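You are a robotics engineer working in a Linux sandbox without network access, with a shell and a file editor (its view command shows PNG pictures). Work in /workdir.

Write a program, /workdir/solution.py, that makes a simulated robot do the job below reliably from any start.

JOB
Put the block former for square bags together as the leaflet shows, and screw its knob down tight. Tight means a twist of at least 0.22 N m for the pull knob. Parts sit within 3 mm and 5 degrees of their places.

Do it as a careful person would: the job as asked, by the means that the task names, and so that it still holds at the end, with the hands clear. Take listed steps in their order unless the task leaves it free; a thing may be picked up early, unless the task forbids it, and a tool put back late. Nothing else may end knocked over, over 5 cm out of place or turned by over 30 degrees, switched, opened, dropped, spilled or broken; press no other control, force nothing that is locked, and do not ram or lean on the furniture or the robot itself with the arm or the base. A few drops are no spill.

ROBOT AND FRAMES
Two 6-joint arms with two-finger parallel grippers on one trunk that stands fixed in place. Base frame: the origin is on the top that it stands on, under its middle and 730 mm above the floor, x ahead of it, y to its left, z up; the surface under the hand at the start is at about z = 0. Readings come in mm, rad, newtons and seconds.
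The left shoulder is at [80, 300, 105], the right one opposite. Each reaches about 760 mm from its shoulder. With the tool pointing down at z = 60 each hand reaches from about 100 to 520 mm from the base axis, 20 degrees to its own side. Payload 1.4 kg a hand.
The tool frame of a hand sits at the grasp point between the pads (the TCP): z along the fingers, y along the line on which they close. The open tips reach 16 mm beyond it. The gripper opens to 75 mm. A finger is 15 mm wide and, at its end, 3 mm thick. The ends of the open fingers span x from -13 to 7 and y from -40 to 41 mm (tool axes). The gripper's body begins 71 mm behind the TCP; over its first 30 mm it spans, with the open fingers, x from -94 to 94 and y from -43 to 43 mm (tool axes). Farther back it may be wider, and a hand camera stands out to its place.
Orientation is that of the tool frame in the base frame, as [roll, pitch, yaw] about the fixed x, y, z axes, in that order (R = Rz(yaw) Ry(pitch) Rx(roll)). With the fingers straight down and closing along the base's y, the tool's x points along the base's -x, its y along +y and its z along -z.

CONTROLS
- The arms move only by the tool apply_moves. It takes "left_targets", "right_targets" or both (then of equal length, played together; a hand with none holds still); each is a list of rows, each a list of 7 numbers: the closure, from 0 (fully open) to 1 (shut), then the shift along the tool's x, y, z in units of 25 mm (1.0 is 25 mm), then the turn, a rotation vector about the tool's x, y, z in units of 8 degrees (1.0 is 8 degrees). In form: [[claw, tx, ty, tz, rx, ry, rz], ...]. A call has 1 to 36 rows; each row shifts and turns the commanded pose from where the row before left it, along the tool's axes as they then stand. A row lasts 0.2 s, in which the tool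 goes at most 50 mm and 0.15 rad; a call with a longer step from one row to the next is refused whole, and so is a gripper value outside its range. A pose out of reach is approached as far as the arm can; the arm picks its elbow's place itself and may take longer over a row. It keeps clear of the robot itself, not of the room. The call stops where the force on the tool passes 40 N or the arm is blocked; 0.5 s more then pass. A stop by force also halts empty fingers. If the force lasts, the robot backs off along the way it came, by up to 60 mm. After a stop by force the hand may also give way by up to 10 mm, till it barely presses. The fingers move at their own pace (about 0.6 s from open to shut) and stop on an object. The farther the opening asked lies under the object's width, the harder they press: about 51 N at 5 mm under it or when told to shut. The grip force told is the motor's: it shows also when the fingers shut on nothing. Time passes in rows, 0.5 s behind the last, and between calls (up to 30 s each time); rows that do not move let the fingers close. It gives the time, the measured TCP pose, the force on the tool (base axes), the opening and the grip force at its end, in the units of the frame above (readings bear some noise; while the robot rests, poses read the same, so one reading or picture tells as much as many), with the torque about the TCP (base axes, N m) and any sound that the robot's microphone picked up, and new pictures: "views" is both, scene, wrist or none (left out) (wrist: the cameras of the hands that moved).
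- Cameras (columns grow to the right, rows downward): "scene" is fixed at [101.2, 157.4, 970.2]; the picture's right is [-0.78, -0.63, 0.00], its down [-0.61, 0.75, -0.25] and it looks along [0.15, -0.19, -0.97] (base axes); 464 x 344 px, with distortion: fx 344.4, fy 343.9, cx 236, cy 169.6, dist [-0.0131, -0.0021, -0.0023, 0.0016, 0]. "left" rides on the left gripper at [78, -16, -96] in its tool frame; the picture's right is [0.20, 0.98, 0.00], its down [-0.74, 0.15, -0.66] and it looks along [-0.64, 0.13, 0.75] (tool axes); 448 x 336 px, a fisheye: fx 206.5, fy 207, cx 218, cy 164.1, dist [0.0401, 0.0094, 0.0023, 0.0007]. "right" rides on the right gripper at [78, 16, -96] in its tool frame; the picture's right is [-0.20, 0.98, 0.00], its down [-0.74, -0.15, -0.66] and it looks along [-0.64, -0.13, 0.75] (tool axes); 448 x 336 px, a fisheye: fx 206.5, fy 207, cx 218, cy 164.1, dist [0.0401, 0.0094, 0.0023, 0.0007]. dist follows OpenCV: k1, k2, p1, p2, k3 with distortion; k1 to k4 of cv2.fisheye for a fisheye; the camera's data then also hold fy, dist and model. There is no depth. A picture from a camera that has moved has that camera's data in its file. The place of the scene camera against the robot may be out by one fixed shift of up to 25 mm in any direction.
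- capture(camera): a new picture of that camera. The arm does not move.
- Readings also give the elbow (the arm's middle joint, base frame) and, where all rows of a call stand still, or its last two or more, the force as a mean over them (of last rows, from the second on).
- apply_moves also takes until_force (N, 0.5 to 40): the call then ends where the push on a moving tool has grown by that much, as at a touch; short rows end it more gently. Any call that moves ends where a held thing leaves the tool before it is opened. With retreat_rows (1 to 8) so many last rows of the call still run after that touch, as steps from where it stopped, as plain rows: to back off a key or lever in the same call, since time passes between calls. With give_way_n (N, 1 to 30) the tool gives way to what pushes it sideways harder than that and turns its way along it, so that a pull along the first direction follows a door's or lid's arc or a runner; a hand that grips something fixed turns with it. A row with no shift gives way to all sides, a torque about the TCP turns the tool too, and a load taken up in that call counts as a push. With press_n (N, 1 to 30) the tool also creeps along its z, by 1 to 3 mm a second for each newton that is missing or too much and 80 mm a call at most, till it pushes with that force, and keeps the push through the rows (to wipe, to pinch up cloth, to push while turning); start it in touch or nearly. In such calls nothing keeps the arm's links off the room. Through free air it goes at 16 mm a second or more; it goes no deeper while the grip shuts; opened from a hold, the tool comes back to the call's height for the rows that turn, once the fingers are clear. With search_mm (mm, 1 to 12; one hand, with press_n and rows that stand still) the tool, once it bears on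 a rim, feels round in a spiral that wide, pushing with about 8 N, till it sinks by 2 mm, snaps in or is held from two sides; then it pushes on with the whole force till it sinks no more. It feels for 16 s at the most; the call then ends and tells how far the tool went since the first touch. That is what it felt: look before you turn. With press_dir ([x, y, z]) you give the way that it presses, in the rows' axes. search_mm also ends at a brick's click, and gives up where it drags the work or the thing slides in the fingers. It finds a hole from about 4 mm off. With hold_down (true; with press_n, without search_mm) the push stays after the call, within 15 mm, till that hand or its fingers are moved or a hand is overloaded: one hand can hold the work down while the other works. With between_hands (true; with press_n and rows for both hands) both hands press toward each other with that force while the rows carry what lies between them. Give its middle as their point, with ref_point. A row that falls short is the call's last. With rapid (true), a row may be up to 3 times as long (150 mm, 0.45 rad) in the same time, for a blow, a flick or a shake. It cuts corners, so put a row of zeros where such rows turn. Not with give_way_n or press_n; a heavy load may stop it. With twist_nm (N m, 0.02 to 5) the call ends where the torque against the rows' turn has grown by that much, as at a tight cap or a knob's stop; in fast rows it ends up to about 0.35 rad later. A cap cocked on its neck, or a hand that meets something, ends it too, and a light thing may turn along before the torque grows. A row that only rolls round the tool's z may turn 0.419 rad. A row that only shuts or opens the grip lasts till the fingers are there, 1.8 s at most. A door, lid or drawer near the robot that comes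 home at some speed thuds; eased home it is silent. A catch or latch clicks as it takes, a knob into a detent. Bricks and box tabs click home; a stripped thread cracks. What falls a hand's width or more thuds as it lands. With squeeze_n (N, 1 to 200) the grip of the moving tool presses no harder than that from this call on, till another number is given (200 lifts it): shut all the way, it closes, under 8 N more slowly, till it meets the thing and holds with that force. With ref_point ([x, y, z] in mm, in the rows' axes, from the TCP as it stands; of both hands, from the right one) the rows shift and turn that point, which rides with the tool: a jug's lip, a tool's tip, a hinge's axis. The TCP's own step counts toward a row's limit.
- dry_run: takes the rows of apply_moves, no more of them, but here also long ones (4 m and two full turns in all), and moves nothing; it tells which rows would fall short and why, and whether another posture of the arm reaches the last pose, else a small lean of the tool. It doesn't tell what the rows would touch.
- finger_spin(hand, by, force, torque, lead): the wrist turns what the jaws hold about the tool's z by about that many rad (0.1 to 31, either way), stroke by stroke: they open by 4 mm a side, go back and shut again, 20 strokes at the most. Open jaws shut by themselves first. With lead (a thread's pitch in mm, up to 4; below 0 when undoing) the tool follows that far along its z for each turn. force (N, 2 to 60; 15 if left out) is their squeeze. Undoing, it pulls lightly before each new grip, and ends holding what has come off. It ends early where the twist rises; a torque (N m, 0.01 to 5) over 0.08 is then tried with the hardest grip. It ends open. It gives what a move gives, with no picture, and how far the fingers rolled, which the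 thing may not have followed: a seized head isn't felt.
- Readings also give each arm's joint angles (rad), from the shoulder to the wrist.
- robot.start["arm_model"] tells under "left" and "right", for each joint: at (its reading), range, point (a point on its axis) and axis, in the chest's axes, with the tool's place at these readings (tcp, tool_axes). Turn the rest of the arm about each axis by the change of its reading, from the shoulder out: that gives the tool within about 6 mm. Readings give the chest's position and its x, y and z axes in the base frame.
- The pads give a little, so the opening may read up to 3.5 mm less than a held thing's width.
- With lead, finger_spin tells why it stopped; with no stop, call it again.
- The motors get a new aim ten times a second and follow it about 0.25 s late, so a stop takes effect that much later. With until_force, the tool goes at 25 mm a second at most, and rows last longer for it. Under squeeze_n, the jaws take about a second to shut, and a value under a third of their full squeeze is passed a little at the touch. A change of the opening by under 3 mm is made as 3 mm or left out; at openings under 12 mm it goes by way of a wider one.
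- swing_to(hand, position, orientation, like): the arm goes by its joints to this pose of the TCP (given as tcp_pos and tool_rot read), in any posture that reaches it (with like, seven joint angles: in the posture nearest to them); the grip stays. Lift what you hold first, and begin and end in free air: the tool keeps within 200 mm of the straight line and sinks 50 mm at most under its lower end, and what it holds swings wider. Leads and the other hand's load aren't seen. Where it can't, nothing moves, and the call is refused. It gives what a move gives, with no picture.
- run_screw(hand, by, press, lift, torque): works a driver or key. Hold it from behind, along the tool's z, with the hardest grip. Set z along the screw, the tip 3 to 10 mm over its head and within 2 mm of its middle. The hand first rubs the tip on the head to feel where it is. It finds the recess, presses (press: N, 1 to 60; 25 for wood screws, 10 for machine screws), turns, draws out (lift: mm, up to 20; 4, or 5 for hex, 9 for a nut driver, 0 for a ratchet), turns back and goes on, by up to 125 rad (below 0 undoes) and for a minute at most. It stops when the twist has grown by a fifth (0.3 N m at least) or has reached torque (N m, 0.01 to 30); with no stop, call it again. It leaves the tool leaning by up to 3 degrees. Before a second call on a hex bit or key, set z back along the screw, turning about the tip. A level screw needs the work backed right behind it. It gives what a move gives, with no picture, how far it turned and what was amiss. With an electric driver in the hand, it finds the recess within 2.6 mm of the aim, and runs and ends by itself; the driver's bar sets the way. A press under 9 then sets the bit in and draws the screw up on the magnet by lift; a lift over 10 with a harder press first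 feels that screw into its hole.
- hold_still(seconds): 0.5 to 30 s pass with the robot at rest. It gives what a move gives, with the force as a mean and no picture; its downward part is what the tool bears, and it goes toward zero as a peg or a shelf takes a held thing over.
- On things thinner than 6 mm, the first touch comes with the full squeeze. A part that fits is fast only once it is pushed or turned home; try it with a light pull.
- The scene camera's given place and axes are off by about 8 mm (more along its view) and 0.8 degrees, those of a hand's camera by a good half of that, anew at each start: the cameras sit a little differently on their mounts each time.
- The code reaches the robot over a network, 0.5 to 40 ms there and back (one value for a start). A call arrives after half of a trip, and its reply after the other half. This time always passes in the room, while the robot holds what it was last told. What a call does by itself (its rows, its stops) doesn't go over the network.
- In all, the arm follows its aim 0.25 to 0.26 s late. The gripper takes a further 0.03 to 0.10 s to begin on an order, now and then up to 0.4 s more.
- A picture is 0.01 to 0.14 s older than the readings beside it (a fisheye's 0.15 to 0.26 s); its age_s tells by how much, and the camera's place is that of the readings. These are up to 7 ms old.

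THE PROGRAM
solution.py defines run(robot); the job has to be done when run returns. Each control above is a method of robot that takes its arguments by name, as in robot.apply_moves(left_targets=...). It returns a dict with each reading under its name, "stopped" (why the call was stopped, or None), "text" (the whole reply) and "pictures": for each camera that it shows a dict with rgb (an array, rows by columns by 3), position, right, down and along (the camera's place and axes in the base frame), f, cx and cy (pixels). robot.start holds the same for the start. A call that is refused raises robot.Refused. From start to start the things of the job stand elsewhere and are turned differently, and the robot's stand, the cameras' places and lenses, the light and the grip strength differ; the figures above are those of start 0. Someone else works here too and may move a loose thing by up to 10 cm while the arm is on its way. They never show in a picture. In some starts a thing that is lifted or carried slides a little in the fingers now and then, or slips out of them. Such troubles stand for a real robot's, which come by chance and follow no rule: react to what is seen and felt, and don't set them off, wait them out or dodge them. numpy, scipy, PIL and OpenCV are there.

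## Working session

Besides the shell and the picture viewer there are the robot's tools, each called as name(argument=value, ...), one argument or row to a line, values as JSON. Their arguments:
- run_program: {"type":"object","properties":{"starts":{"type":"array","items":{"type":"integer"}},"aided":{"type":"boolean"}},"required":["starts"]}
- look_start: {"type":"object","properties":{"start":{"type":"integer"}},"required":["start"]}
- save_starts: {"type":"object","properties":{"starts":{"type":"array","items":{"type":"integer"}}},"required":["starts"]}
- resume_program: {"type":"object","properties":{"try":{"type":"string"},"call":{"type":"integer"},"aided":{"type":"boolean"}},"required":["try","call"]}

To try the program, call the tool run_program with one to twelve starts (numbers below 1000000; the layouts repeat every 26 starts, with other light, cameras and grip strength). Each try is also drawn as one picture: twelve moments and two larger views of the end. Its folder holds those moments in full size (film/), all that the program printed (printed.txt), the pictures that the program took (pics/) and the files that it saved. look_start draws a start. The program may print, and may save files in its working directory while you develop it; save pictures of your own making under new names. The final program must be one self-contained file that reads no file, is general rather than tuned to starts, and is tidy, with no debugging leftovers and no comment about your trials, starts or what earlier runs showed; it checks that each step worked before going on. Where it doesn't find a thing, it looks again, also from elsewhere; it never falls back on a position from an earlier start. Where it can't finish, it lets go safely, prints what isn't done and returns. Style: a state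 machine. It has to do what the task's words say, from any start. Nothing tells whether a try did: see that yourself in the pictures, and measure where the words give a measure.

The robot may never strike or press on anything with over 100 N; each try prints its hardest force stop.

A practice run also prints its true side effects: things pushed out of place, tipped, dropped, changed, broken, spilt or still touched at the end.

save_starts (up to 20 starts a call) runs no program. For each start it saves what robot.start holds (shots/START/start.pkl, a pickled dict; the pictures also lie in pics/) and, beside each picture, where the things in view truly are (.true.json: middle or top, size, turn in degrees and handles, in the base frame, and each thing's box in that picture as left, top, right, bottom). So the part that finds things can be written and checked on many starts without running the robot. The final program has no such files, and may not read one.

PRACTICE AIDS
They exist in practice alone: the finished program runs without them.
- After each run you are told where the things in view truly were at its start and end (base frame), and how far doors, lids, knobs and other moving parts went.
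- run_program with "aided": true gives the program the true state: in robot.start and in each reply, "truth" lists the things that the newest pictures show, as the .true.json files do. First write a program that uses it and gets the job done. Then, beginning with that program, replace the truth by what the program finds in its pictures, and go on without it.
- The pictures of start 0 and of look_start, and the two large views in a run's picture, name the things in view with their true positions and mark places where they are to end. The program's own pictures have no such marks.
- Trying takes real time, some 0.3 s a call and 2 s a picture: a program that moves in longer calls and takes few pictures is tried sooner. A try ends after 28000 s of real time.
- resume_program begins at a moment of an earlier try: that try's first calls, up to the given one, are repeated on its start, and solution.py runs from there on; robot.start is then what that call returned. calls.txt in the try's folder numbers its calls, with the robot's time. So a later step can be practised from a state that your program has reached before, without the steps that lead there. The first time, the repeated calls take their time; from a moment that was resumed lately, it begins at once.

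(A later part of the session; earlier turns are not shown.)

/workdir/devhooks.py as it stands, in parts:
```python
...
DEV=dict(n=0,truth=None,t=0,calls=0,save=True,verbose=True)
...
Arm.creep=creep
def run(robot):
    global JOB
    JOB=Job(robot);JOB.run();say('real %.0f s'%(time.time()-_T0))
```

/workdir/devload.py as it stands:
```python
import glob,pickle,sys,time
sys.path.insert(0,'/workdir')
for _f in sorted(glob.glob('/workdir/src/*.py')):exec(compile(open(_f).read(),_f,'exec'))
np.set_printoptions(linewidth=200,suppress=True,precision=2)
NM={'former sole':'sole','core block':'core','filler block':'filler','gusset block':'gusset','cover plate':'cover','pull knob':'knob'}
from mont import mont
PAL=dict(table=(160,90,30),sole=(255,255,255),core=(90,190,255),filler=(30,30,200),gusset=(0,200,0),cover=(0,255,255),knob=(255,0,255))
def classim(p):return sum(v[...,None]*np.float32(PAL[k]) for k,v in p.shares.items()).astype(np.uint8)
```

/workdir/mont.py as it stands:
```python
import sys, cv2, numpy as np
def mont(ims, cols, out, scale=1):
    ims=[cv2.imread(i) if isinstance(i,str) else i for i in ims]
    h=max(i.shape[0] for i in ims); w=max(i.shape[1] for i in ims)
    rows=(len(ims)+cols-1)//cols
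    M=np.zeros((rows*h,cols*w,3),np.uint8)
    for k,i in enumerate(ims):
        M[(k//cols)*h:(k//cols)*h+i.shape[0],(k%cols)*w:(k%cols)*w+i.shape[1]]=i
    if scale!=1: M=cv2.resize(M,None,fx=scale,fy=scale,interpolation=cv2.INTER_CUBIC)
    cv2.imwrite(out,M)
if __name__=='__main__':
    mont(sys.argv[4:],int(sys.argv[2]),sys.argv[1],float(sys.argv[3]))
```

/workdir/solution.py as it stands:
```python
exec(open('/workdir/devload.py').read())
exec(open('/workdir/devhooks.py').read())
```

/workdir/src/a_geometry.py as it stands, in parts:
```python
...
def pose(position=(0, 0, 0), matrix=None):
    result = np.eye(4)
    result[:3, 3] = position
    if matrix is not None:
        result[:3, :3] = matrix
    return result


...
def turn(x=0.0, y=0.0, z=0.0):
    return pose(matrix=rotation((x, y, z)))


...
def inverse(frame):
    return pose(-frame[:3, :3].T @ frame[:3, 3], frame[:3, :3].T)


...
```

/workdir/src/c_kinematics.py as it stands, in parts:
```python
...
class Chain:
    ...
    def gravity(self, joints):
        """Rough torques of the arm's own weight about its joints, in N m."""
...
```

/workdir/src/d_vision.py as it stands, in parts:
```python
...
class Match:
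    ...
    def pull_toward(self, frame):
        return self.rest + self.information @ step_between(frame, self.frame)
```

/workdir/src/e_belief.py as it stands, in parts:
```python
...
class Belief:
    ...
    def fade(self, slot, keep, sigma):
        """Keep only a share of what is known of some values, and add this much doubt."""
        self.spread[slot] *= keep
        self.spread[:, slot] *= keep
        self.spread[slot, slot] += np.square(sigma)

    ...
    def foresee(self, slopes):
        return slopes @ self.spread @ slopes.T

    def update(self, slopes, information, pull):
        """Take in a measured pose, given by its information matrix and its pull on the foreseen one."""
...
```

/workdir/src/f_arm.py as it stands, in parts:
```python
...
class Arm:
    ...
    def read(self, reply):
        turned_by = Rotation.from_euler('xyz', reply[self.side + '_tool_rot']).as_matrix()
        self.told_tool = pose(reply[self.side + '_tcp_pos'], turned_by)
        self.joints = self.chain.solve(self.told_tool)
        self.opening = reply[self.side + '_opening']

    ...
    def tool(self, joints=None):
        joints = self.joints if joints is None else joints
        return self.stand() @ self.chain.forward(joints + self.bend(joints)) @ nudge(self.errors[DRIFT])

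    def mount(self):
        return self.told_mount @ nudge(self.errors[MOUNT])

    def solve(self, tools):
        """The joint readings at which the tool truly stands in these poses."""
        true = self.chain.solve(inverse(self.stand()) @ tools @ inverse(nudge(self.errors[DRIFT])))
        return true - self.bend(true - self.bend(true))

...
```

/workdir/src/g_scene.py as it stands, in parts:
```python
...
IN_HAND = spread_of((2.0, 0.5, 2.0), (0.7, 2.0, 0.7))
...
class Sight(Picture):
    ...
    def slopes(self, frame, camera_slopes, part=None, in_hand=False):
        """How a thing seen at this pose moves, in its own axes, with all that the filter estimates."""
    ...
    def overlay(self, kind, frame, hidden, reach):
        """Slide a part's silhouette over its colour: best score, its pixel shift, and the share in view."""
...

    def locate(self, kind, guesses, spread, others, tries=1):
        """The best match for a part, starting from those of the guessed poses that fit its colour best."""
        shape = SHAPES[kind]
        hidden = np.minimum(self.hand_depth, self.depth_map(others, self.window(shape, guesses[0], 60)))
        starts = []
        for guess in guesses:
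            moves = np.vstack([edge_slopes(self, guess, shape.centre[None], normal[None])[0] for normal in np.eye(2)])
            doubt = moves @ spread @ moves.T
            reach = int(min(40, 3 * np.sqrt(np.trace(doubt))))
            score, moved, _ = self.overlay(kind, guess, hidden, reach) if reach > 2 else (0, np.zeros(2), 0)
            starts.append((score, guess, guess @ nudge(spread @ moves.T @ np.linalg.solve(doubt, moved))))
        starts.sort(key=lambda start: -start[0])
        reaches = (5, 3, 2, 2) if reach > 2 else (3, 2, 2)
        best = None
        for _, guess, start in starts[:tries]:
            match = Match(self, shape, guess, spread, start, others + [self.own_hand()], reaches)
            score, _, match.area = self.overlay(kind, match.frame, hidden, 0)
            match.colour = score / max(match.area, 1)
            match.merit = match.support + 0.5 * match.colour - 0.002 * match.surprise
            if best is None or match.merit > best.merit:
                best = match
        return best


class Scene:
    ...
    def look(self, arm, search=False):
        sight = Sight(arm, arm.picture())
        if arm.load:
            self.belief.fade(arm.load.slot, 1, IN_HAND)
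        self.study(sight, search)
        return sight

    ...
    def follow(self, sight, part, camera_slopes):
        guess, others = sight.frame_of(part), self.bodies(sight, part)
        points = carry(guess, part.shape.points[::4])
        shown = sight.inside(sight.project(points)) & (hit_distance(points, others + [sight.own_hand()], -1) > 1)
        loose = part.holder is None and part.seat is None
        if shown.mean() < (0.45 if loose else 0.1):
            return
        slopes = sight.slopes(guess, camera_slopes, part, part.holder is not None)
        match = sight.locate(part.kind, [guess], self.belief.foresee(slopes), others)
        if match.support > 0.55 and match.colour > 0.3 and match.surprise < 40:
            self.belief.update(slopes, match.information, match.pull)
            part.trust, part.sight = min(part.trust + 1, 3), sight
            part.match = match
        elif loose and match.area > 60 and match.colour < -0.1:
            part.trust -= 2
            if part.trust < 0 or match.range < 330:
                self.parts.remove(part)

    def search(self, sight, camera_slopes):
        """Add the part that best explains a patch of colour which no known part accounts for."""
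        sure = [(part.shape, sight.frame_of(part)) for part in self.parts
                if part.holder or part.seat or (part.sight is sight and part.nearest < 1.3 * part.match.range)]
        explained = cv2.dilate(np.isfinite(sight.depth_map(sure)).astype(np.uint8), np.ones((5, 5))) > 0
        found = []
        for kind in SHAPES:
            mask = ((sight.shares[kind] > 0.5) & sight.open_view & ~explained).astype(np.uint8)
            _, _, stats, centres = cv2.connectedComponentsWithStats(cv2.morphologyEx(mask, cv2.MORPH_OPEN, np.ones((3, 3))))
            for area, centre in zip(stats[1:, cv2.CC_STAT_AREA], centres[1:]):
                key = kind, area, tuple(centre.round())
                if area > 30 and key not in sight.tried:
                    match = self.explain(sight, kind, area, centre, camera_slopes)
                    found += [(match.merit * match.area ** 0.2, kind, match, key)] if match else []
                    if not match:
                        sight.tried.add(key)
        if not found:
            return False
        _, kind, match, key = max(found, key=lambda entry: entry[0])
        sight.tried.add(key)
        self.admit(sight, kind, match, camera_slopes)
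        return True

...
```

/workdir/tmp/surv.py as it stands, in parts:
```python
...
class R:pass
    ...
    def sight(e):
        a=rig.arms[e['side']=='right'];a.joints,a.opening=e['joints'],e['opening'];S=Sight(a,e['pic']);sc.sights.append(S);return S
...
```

View /workdir/tmp/a.png

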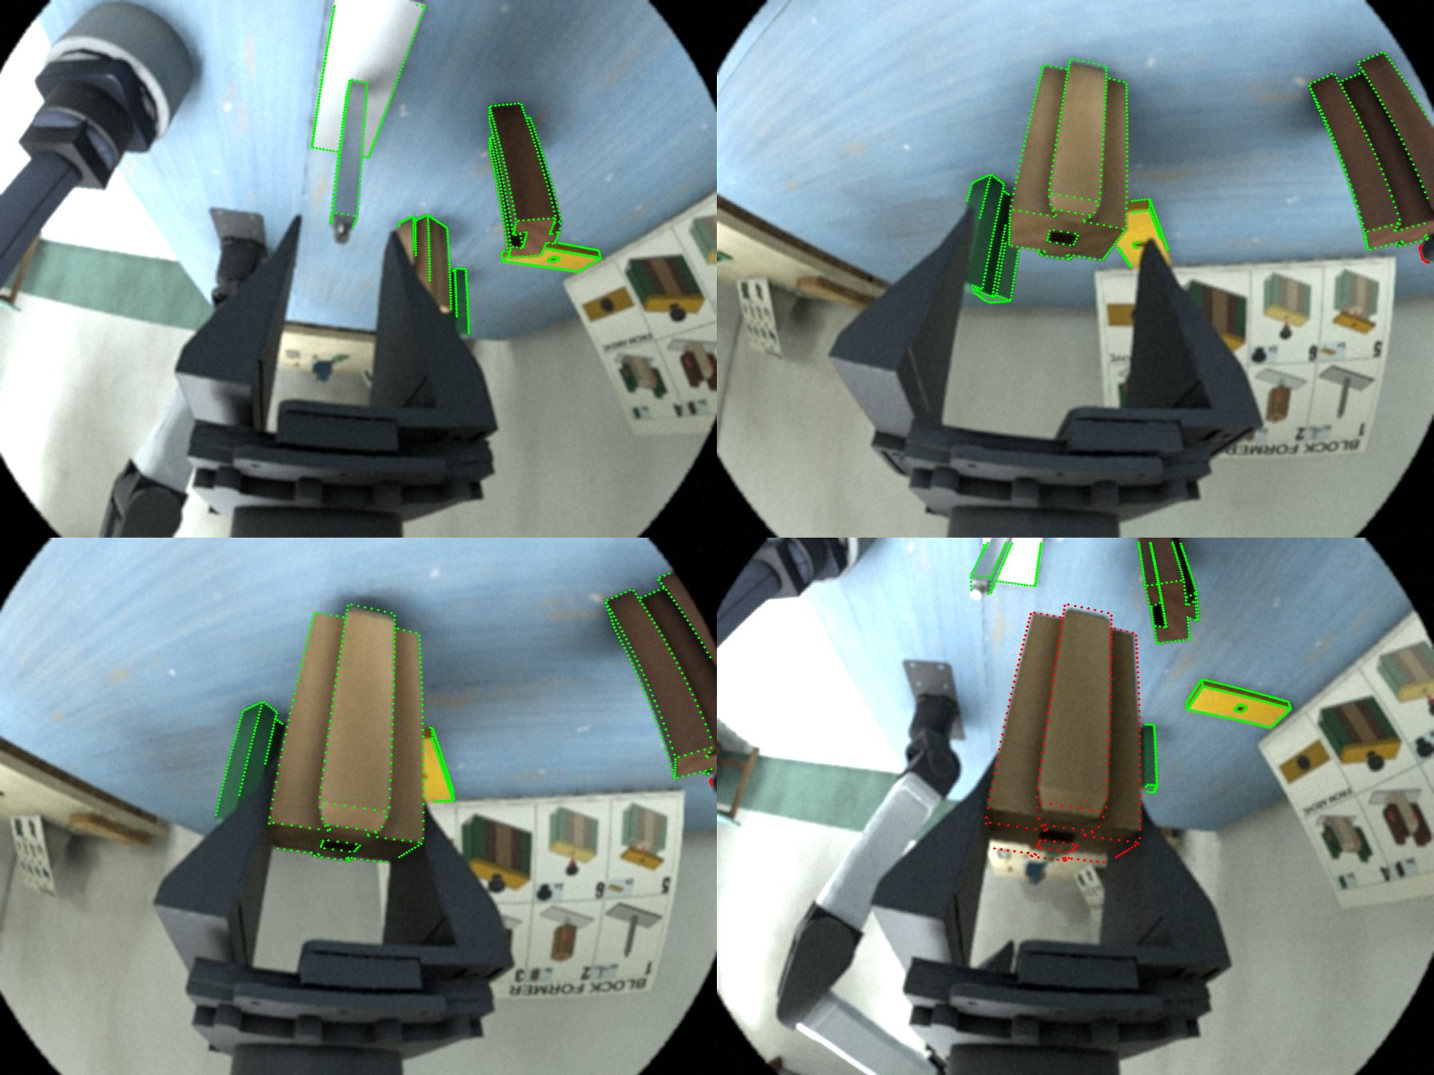

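```bash
cd /workdir && python - <<'E'
s=open('src/g_scene.py').read()
old=s[s.index("        slopes = sight.slopes(guess, camera_slopes, part, part.holder is not None)"):s.index("            part.trust, part.sight = min(part.trust + 1, 3), sight")]
new='''        slopes = sight.slopes(guess, camera_slopes, part, part.holder is not None)
        if part.holder:
            match = self.match_in_hand(sight, part, slopes, others)
        else:
            match = sight.locate(part.kind, [guess], self.belief.foresee(slopes), others)
        if match.support > 0.55 and match.colour > 0.3 and match.surprise < 40:
            self.belief.update(slopes, match.information, match.pull_toward(guess))
'''
s=s.replace(old,new)
s=s.replace('''    def search(self, sight, camera_slopes):''','''    def match_in_hand(self, sight, part, slopes, others):
        """A held part may have slid or swung between the pads."""
        to_camera, best = inverse(sight.arm.mount()), None
        down = sight.arm.tool()[:3, :3].T @ -UP * (1, 0, 1)
        across = np.cross(down, (0, 1, 0))
        for drops, sides, swings, doubt in (((0, 3, 6, 10), (0,), (0,), 1), ((-4, 0, 5, 10, 16), (-6, 0, 6), range(-24, 25, 8), 4)):
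            self.belief.fade(part.slot, 1, doubt * IN_HAND)
            guesses = [to_camera @ pose(drop * down + side * across) @ turn(y=swing * DEG) @ part.frame
                       for drop, side, swing in itertools.product(drops, sides, swings)]
            best = sight.locate(part.kind, guesses, self.belief.foresee(slopes), others, tries=4 * doubt, slide=False)
            if best.support > 0.62:
                break
        return best

    def search(self, sight, camera_slopes):''')
s=s.replace('''        if arm.load:
            self.belief.fade(arm.load.slot, 1, IN_HAND)
''','')
s=s.replace("def locate(self, kind, guesses, spread, others, tries=1):","def locate(self, kind, guesses, spread, others, tries=1, slide=True):")
s=s.replace("""            reach = int(min(40, 3 * np.sqrt(np.trace(doubt))))
            score, moved, _ = self.overlay(kind, guess, hidden, reach) if reach > 2 else (0, np.zeros(2), 0)
""","""            reach = int(min(40, 3 * np.sqrt(np.trace(doubt))))
            score, moved, _ = self.overlay(kind, guess, hidden, reach * (slide and reach > 2))
""")
open('src/g_scene.py','w').write(s)
s=open('devhooks.py').read()
s=s.replace("def run(robot):","""_send=Arm.send;JL=[]
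def send(self,rows,**k):
    b=self.joints;r=_send(self,rows,**k);JL.append(dict(side=self.side,before=b,after=self.joints,cmd=self.chain.solve(self.command),rows=len(rows),load=self.load and self.load.kind,tau=self.chain.gravity(self.joints),call=DEV['calls'],force=r[self.side+'_force'],moment=r[self.side+'_moment']));return r
Arm.send=send
def run(robot):""").replace("JOB=Job(robot);JOB.run();","JOB=Job(robot)\n    try:JOB.run()\n    finally:pickle.dump(JL,open('joints.pkl','wb'))\n    ")
open('devhooks.py','w').write(s)
E
python -c "exec(open('solution.py').read())"
```

```text
(no output)
```

run_program(
  starts=[0,2],
  aided=true,
)

```text
start 0: the program ran to its end; ended at 243 s after 194 calls; force stops 0; side effects: bf filler0 is still touched; picture: runs/014_start0/film.png
truly, at the start (base frame, mm): former sole middle [186.0, -58.0, 63.0], turned -83.0 degrees; core block middle [280.0, -177.0, 50.0], turned 150.0 degrees; filler block middle [274.0, 230.0, 50.0], turned 112.0 degrees; gusset block middle [350.0, 202.0, 50.0], turned -175.0 degrees; filler block middle [291.0, -5.0, 50.0], turned 29.0 degrees; gusset block middle [366.0, -283.0, 50.0], turned -76.0 degrees; cover plate middle [475.0, -171.0, 6.0], turned -176.0 degrees; pull knob middle [493.0, 184.0, 18.0], turned 100.0 degrees; banded white bag stack middle [660.0, 510.0, 19.0], turned 2.0 degrees; leaflet middle [661.0, -37.0, 133.0], turned -89.0 degrees
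truly, at the end (base frame, mm): former sole middle [169.0, -1.0, 63.0], turned -90.0 degrees; core block middle [169.0, -1.0, 56.0], turned 90.0 degrees; filler block middle [271.0, 230.0, 72.0], turned 112.0 degrees; gusset block middle [350.0, 202.0, 50.0], turned -175.0 degrees; filler block middle [291.0, -5.0, 50.0], turned 29.0 degrees; gusset block middle [366.0, -283.0, 50.0], turned -76.0 degrees; cover plate middle [475.0, -171.0, 6.0], turned -176.0 degrees; pull knob middle [493.0, 184.0, 18.0], turned 100.0 degrees
.0 | true [ -2.   1. 118.] yaw 0 tilt 0
[109 t165]   creep False 31 -0.5,-0.3,1.3 -0.2,0.4,0.3 -1.2,-1,1.1 0.1,0.1,0.8 0.3,-0.5,-0.2 -0.8,-1,1.2 0.2,-0.7,3.8 0,-0.8,5.7
the core stopped 115.7 mm over its seat
[112 t169] look 23 l cor* s0.68 c0.75 u0, sol= s0.83 c0.89 u0 est [ -2.9 -61.  145.1] yaw 0.2 | true [ -5.  -60.1 142. ] yaw 0 tilt 0
[114 t171] look 24 l cor* s0.70 c0.78 u0, sol= s0.82 c0.90 u1 est [ -2.  -61.  122.5] yaw -0.2 | true [ -4.  -60.1 120. ] yaw 0 tilt 0
[124 t181]   settle 10 calls miss 1.7 [[-3, -23, -28, -19, -14, -10], [1, 9, 2, 10, 8, 14]]
[125 t182] look 25 l cor* s0.69 c0.75 u0, sol= s0.89 c0.92 u1 est [ -1.4   0.2 119.6] yaw -0.2 | true [ -3.   -0.1 117. ] yaw 0 tilt 0
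[133 t188]   settle 8 calls miss 0.6 [[-6, -26, -20, -21, -13, -10], [0, 8, 9, 9, 4, 14]]
[134 t189] look 26 l cor* s0.72 c0.82 u0, sol= s0.84 c0.92 u0 est [  1.   -0.2 119.6] yaw 0.1 | true [ -1.   -1.1 117. ] yaw 1 tilt 0
[139 t193]   settle 5 calls miss 0.6 [[-3, -24, -21, -18, -12, -10], [3, 10, 5, 9, 5, 14]]
[140 t193] look 27 l cor* s0.71 c0.77 u0, sol= s0.87 c0.91 u0 est [  0.5   0.2 119. ] yaw -0.2 | true [ -2.   -0.1 116. ] yaw 0 tilt 0
[144 t197]   settle 4 calls miss 0.3 [[0, -24, -35, -19, -12, -10], [3, 11, 5, 12, 5, 14]]
[145 t198] look 28 l cor* s0.71 c0.80 u0, sol= s0.90 c0.92 u0 est [ -0.1  -0.2 120.6] yaw -0.1 | true [ -2.   -1.1 118. ] yaw 0 tilt 0
[173 t220]   creep False 31 -0.5,0.4,-1.5 -0.4,-0.2,1.5 0.6,0.3,1.5 -0.3,-1,0.1 -0,-0,0.5 -0.2,0,0.8 -0.4,1,1.1 -0,1.4,-0 -0.4,1.2,-1.1 0,1.2,0.3 -0.1,1.1,2 -0.2,1.1,-0.5 0.1,1.1,-0.6 -0.2,0.8,0.3 -0.1,0.6,-0.7 -0.8,0.2,-2.2 0.6,0.3,1.4 -0.1,0.2,0.3 0.6,0.3,0.5 -0.4,-0.6,-2 0.9,-0,-0.9 -0.6,-0.4,-0.6 0.3,-0.6,0.4 -0.1,-0.3,-1 0.4,-0.2,-1.3 -0.2,-0.7,1.3 0.5,-0.6,3.3 -0.4,-0.8,5.7
the core stopped 4.7 mm over its seat
[177 t224] look 29 l cor= s0.79 c0.85 u14, sol= s0.70 c0.75 u1, fil s0.73 c0.86 u3 
the left hand takes the filler to its seat
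[180 t229] look 30 l fil s0.68 c0.93 u1, sol= s0.68 c0.79 u1, cor= s0.85 c0.88 u3 
[183 t233]   settle 3 calls miss 1.0 [[-5, -28, -30, -2, -15, -22], [4, 5, 7, 26, 6, 8]]
[184 t234] look 31 l fil s0.63 c0.93 u4, gus s0.57 c0.98 u4, sol= s0.68 c0.69 u1, cor= s0.80 c0.87 u4 
[191 t239]   creep True 7 -1.1,-0.5,0.5 -1,-0.3,-0.7 -0.2,-0.3,1.5 -1.1,-0.2,0.3 -0.5,0.2,-0.1 1.3,0.3,2.6 0.1,-0,1.7
[194 t243] look 32 l fil* FAIL s0.54 c0.92 u0, gus FAIL s0.54 c0.97 u2, sol= s0.66 c0.73 u1, cor= s0.83 c0.87 u4 
grasp: the filler is not seen in the hand
[194 t243] real 241 s

start 2: the program ran to its end; ended at 231 s after 165 calls; force stops 0; side effects: bf filler0 is still touched; picture: runs/014_start2/film.png
truly, at the start (base frame, mm): former sole middle [191.0, 156.0, 63.0], turned -27.0 degrees; core block middle [384.0, 253.0, 50.0], turned 25.0 degrees; filler block middle [411.0, 116.0, 50.0], turned 104.0 degrees; gusset block middle [247.0, 298.0, 50.0], turned -151.0 degrees; filler block middle [228.0, -114.0, 50.0], turned -30.0 degrees; gusset block middle [260.0, -285.0, 50.0], turned -116.0 degrees; cover plate middle [359.0, -178.0, 6.0], turned 63.0 degrees; pull knob middle [473.0, 289.0, 18.0], turned 164.0 degrees; leaflet middle [650.0, 63.0, 133.0], turned -84.0 degrees; banded white bag stack middle [660.0, 610.0, 19.0], turned 2.0 degrees
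truly, at the end (base frame, mm): former sole middle [234.0, 67.0, 63.0], turned -74.0 degrees; core block middle [234.0, 67.0, 56.0], turned -73.0 degrees; filler block middle [224.0, 101.0, 162.0], turned 107.0 degrees; gusset block middle [247.0, 298.0, 50.0], turned -151.0 degrees; filler block middle [228.0, -114.0, 50.0], turned -30.0 degrees; gusset block middle [260.0, -285.0, 50.0], turned -116.0 degrees; cover plate middle [359.0, -178.0, 6.0], turned 63.0 degrees; pull knob middle [473.0, 289.0, 18.0], turned 164.0 degrees; leaflet middle [650.0, 63.0, 133.0], turned -84.0 degrees
creep True 7 3.4,-1.7,0.5 2.2,-1.5,0.2 1.3,0.7,0.1 0,0.5,-0 -0.6,-0.4,0.7 1.1,-0.6,-0.9 3.5,0.6,7.3
[84 t145] look 18 l cor* s0.75 c0.93 u2, fil FAIL s0.54 c0.95 u14 
[86 t151] look 19 l cor* s0.75 c0.91 u0, sol= s0.81 c0.95 u2 est [  1.7 -60.9 145.3] yaw 0.5 | true [ -0.7 -60.1 143. ] yaw 0 tilt 0
[88 t153] look 20 l cor* s0.74 c0.91 u0, sol= s0.85 c0.95 u0 est [  4.4 -57.1 120. ] yaw -0.0 | true [  1.4 -56.6 117. ] yaw 0 tilt 1
[94 t160]   settle 6 calls miss 0.8 [[-1, -14, -38, -21, -10, -10], [3, 10, 1, 11, 11, 16]]
[95 t160] look 21 l cor* s0.75 c0.92 u0, sol= s0.87 c0.95 u2 est [  0.2   1.5 120. ] yaw -0.5 | true [ -2.7   1.8 118. ] yaw 0 tilt 0
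[104 t168]   settle 9 calls miss 0.8 [[3, -14, -22, -28, -10, -7], [7, 12, 6, 7, 11, 13]]
[105 t169] look 22 l cor* s0.73 c0.89 u0, sol= s0.86 c0.96 u1 est [  0.4   0.1 120.5] yaw -0.1 | true [ -2.    0.6 118. ] yaw 0 tilt 0
[133 t191]   creep False 31 0.6,-1.6,1.3 0.3,-0.4,-1.3 -0.7,0.4,-1.4 -0.6,-0.3,-2.8 0.7,0.4,0.5 -0.4,0.9,-0.1 -1.5,1.3,-0.4 -1.1,1.3,0.8 -1.2,1,-0.8 -0.8,1.5,-1.5 -1.1,0.7,0.7 -0.6,0.9,-0.3 -1,0.5,-2.3 -0.2,0.5,-0.9 0.4,0.7,0.7 -0.6,-0.6,-1.8 0.4,-0.1,1.6 -0.2,-0.8,0.5 0.5,-0.3,1.7 0.3,-0.8,2.6 1,-0.4,0.7 1.2,-0.5,1.4 0.4,-1,-0 1,0,-1.1 1,-1,1 0.3,-1.1,0.7 0.4,-1.2,3.1 0.8,-1.4,5.3
the core stopped 4.3 mm over its seat
[137 t196] look 23 l cor= s0.78 c0.92 u12, sol= s0.79 c0.76 u0 
the left hand takes the filler to its seat
[140 t201] look 24 l fil s0.76 c0.96 u2, cor= s0.70 c0.88 u7, sol= s0.75 c0.84 u2 
[142 t204]   settle 2 calls miss 1.8 [[1, -17, -22, -26, -10, -4], [6, 14, 10, 13, 16, 14]]
[143 t205] look 25 l fil s0.71 c0.96 u5, cor= s0.65 c0.83 u6, sol= s0.67 c0.86 u2 
[150 t211]   creep True 7 2.4,-0.3,2.6 1.1,-0.5,1.8 1.9,-0.7,1.8 0.9,-1.3,-0.6 0.7,0.3,0 0.6,-1.4,-0.1 -0.3,0.5,0.1
[153 t214] look 26 l fil* s0.63 c0.95 u1, cor= s0.65 c0.83 u5, sol= s0.58 c0.87 u1 
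[155 t220] look 27 l fil* s0.61 c0.95 u0, cor= s0.74 c0.93 u1, sol= s0.77 c0.87 u1 est [ 35.9  60.7 128.1] yaw 1.1 | true [ 35.4  59.  126.2] yaw 1 tilt 1
[157 t223] look 28 l fil* s0.61 c0.95 u1, cor= s0.71 c0.91 u6, sol= s0.75 c0.83 u1 est [ 37.6  61.9 110.7] yaw -0.3 | true [ 37.   60.7 108.2] yaw -1 tilt 0
[164 t230]   settle 7 calls miss 0.6 [[1, -11, -28, -18, -12, -9], [5, 16, 7, 14, 10, 8]]
[165 t231] look 29 l fil* FAIL s0.54 c0.94 u0, cor= s0.75 c0.90 u0, sol= s0.85 c0.79 u0 est [ 37.    0.4 108.3] yaw -0.1 | true [ 35.   -0.4 106.1] yaw 0 tilt 0
align: the filler is not seen in the hand
[165 t231] real 224 s
```

```bash
cd /workdir && ls runs/014_start2/pics | tail -8 && python - <<'E'
import cv2
from mont import mont
a=cv2.imread('runs/014_start2/dbg_029.jpg')[0:420,300:620];b=cv2.imread('runs/014_start2/dbg_022.jpg')[0:420,300:620];c=cv2.imread('runs/014_start2/dbg_023.jpg')[0:420,300:620]
mont([a,b,c],3,'tmp/a.png',1.7)
E
```

```text
180_left.json
180_left.png
183_left.json
183_left.png
185_left.json
185_left.png
194_left.json
194_left.png
```

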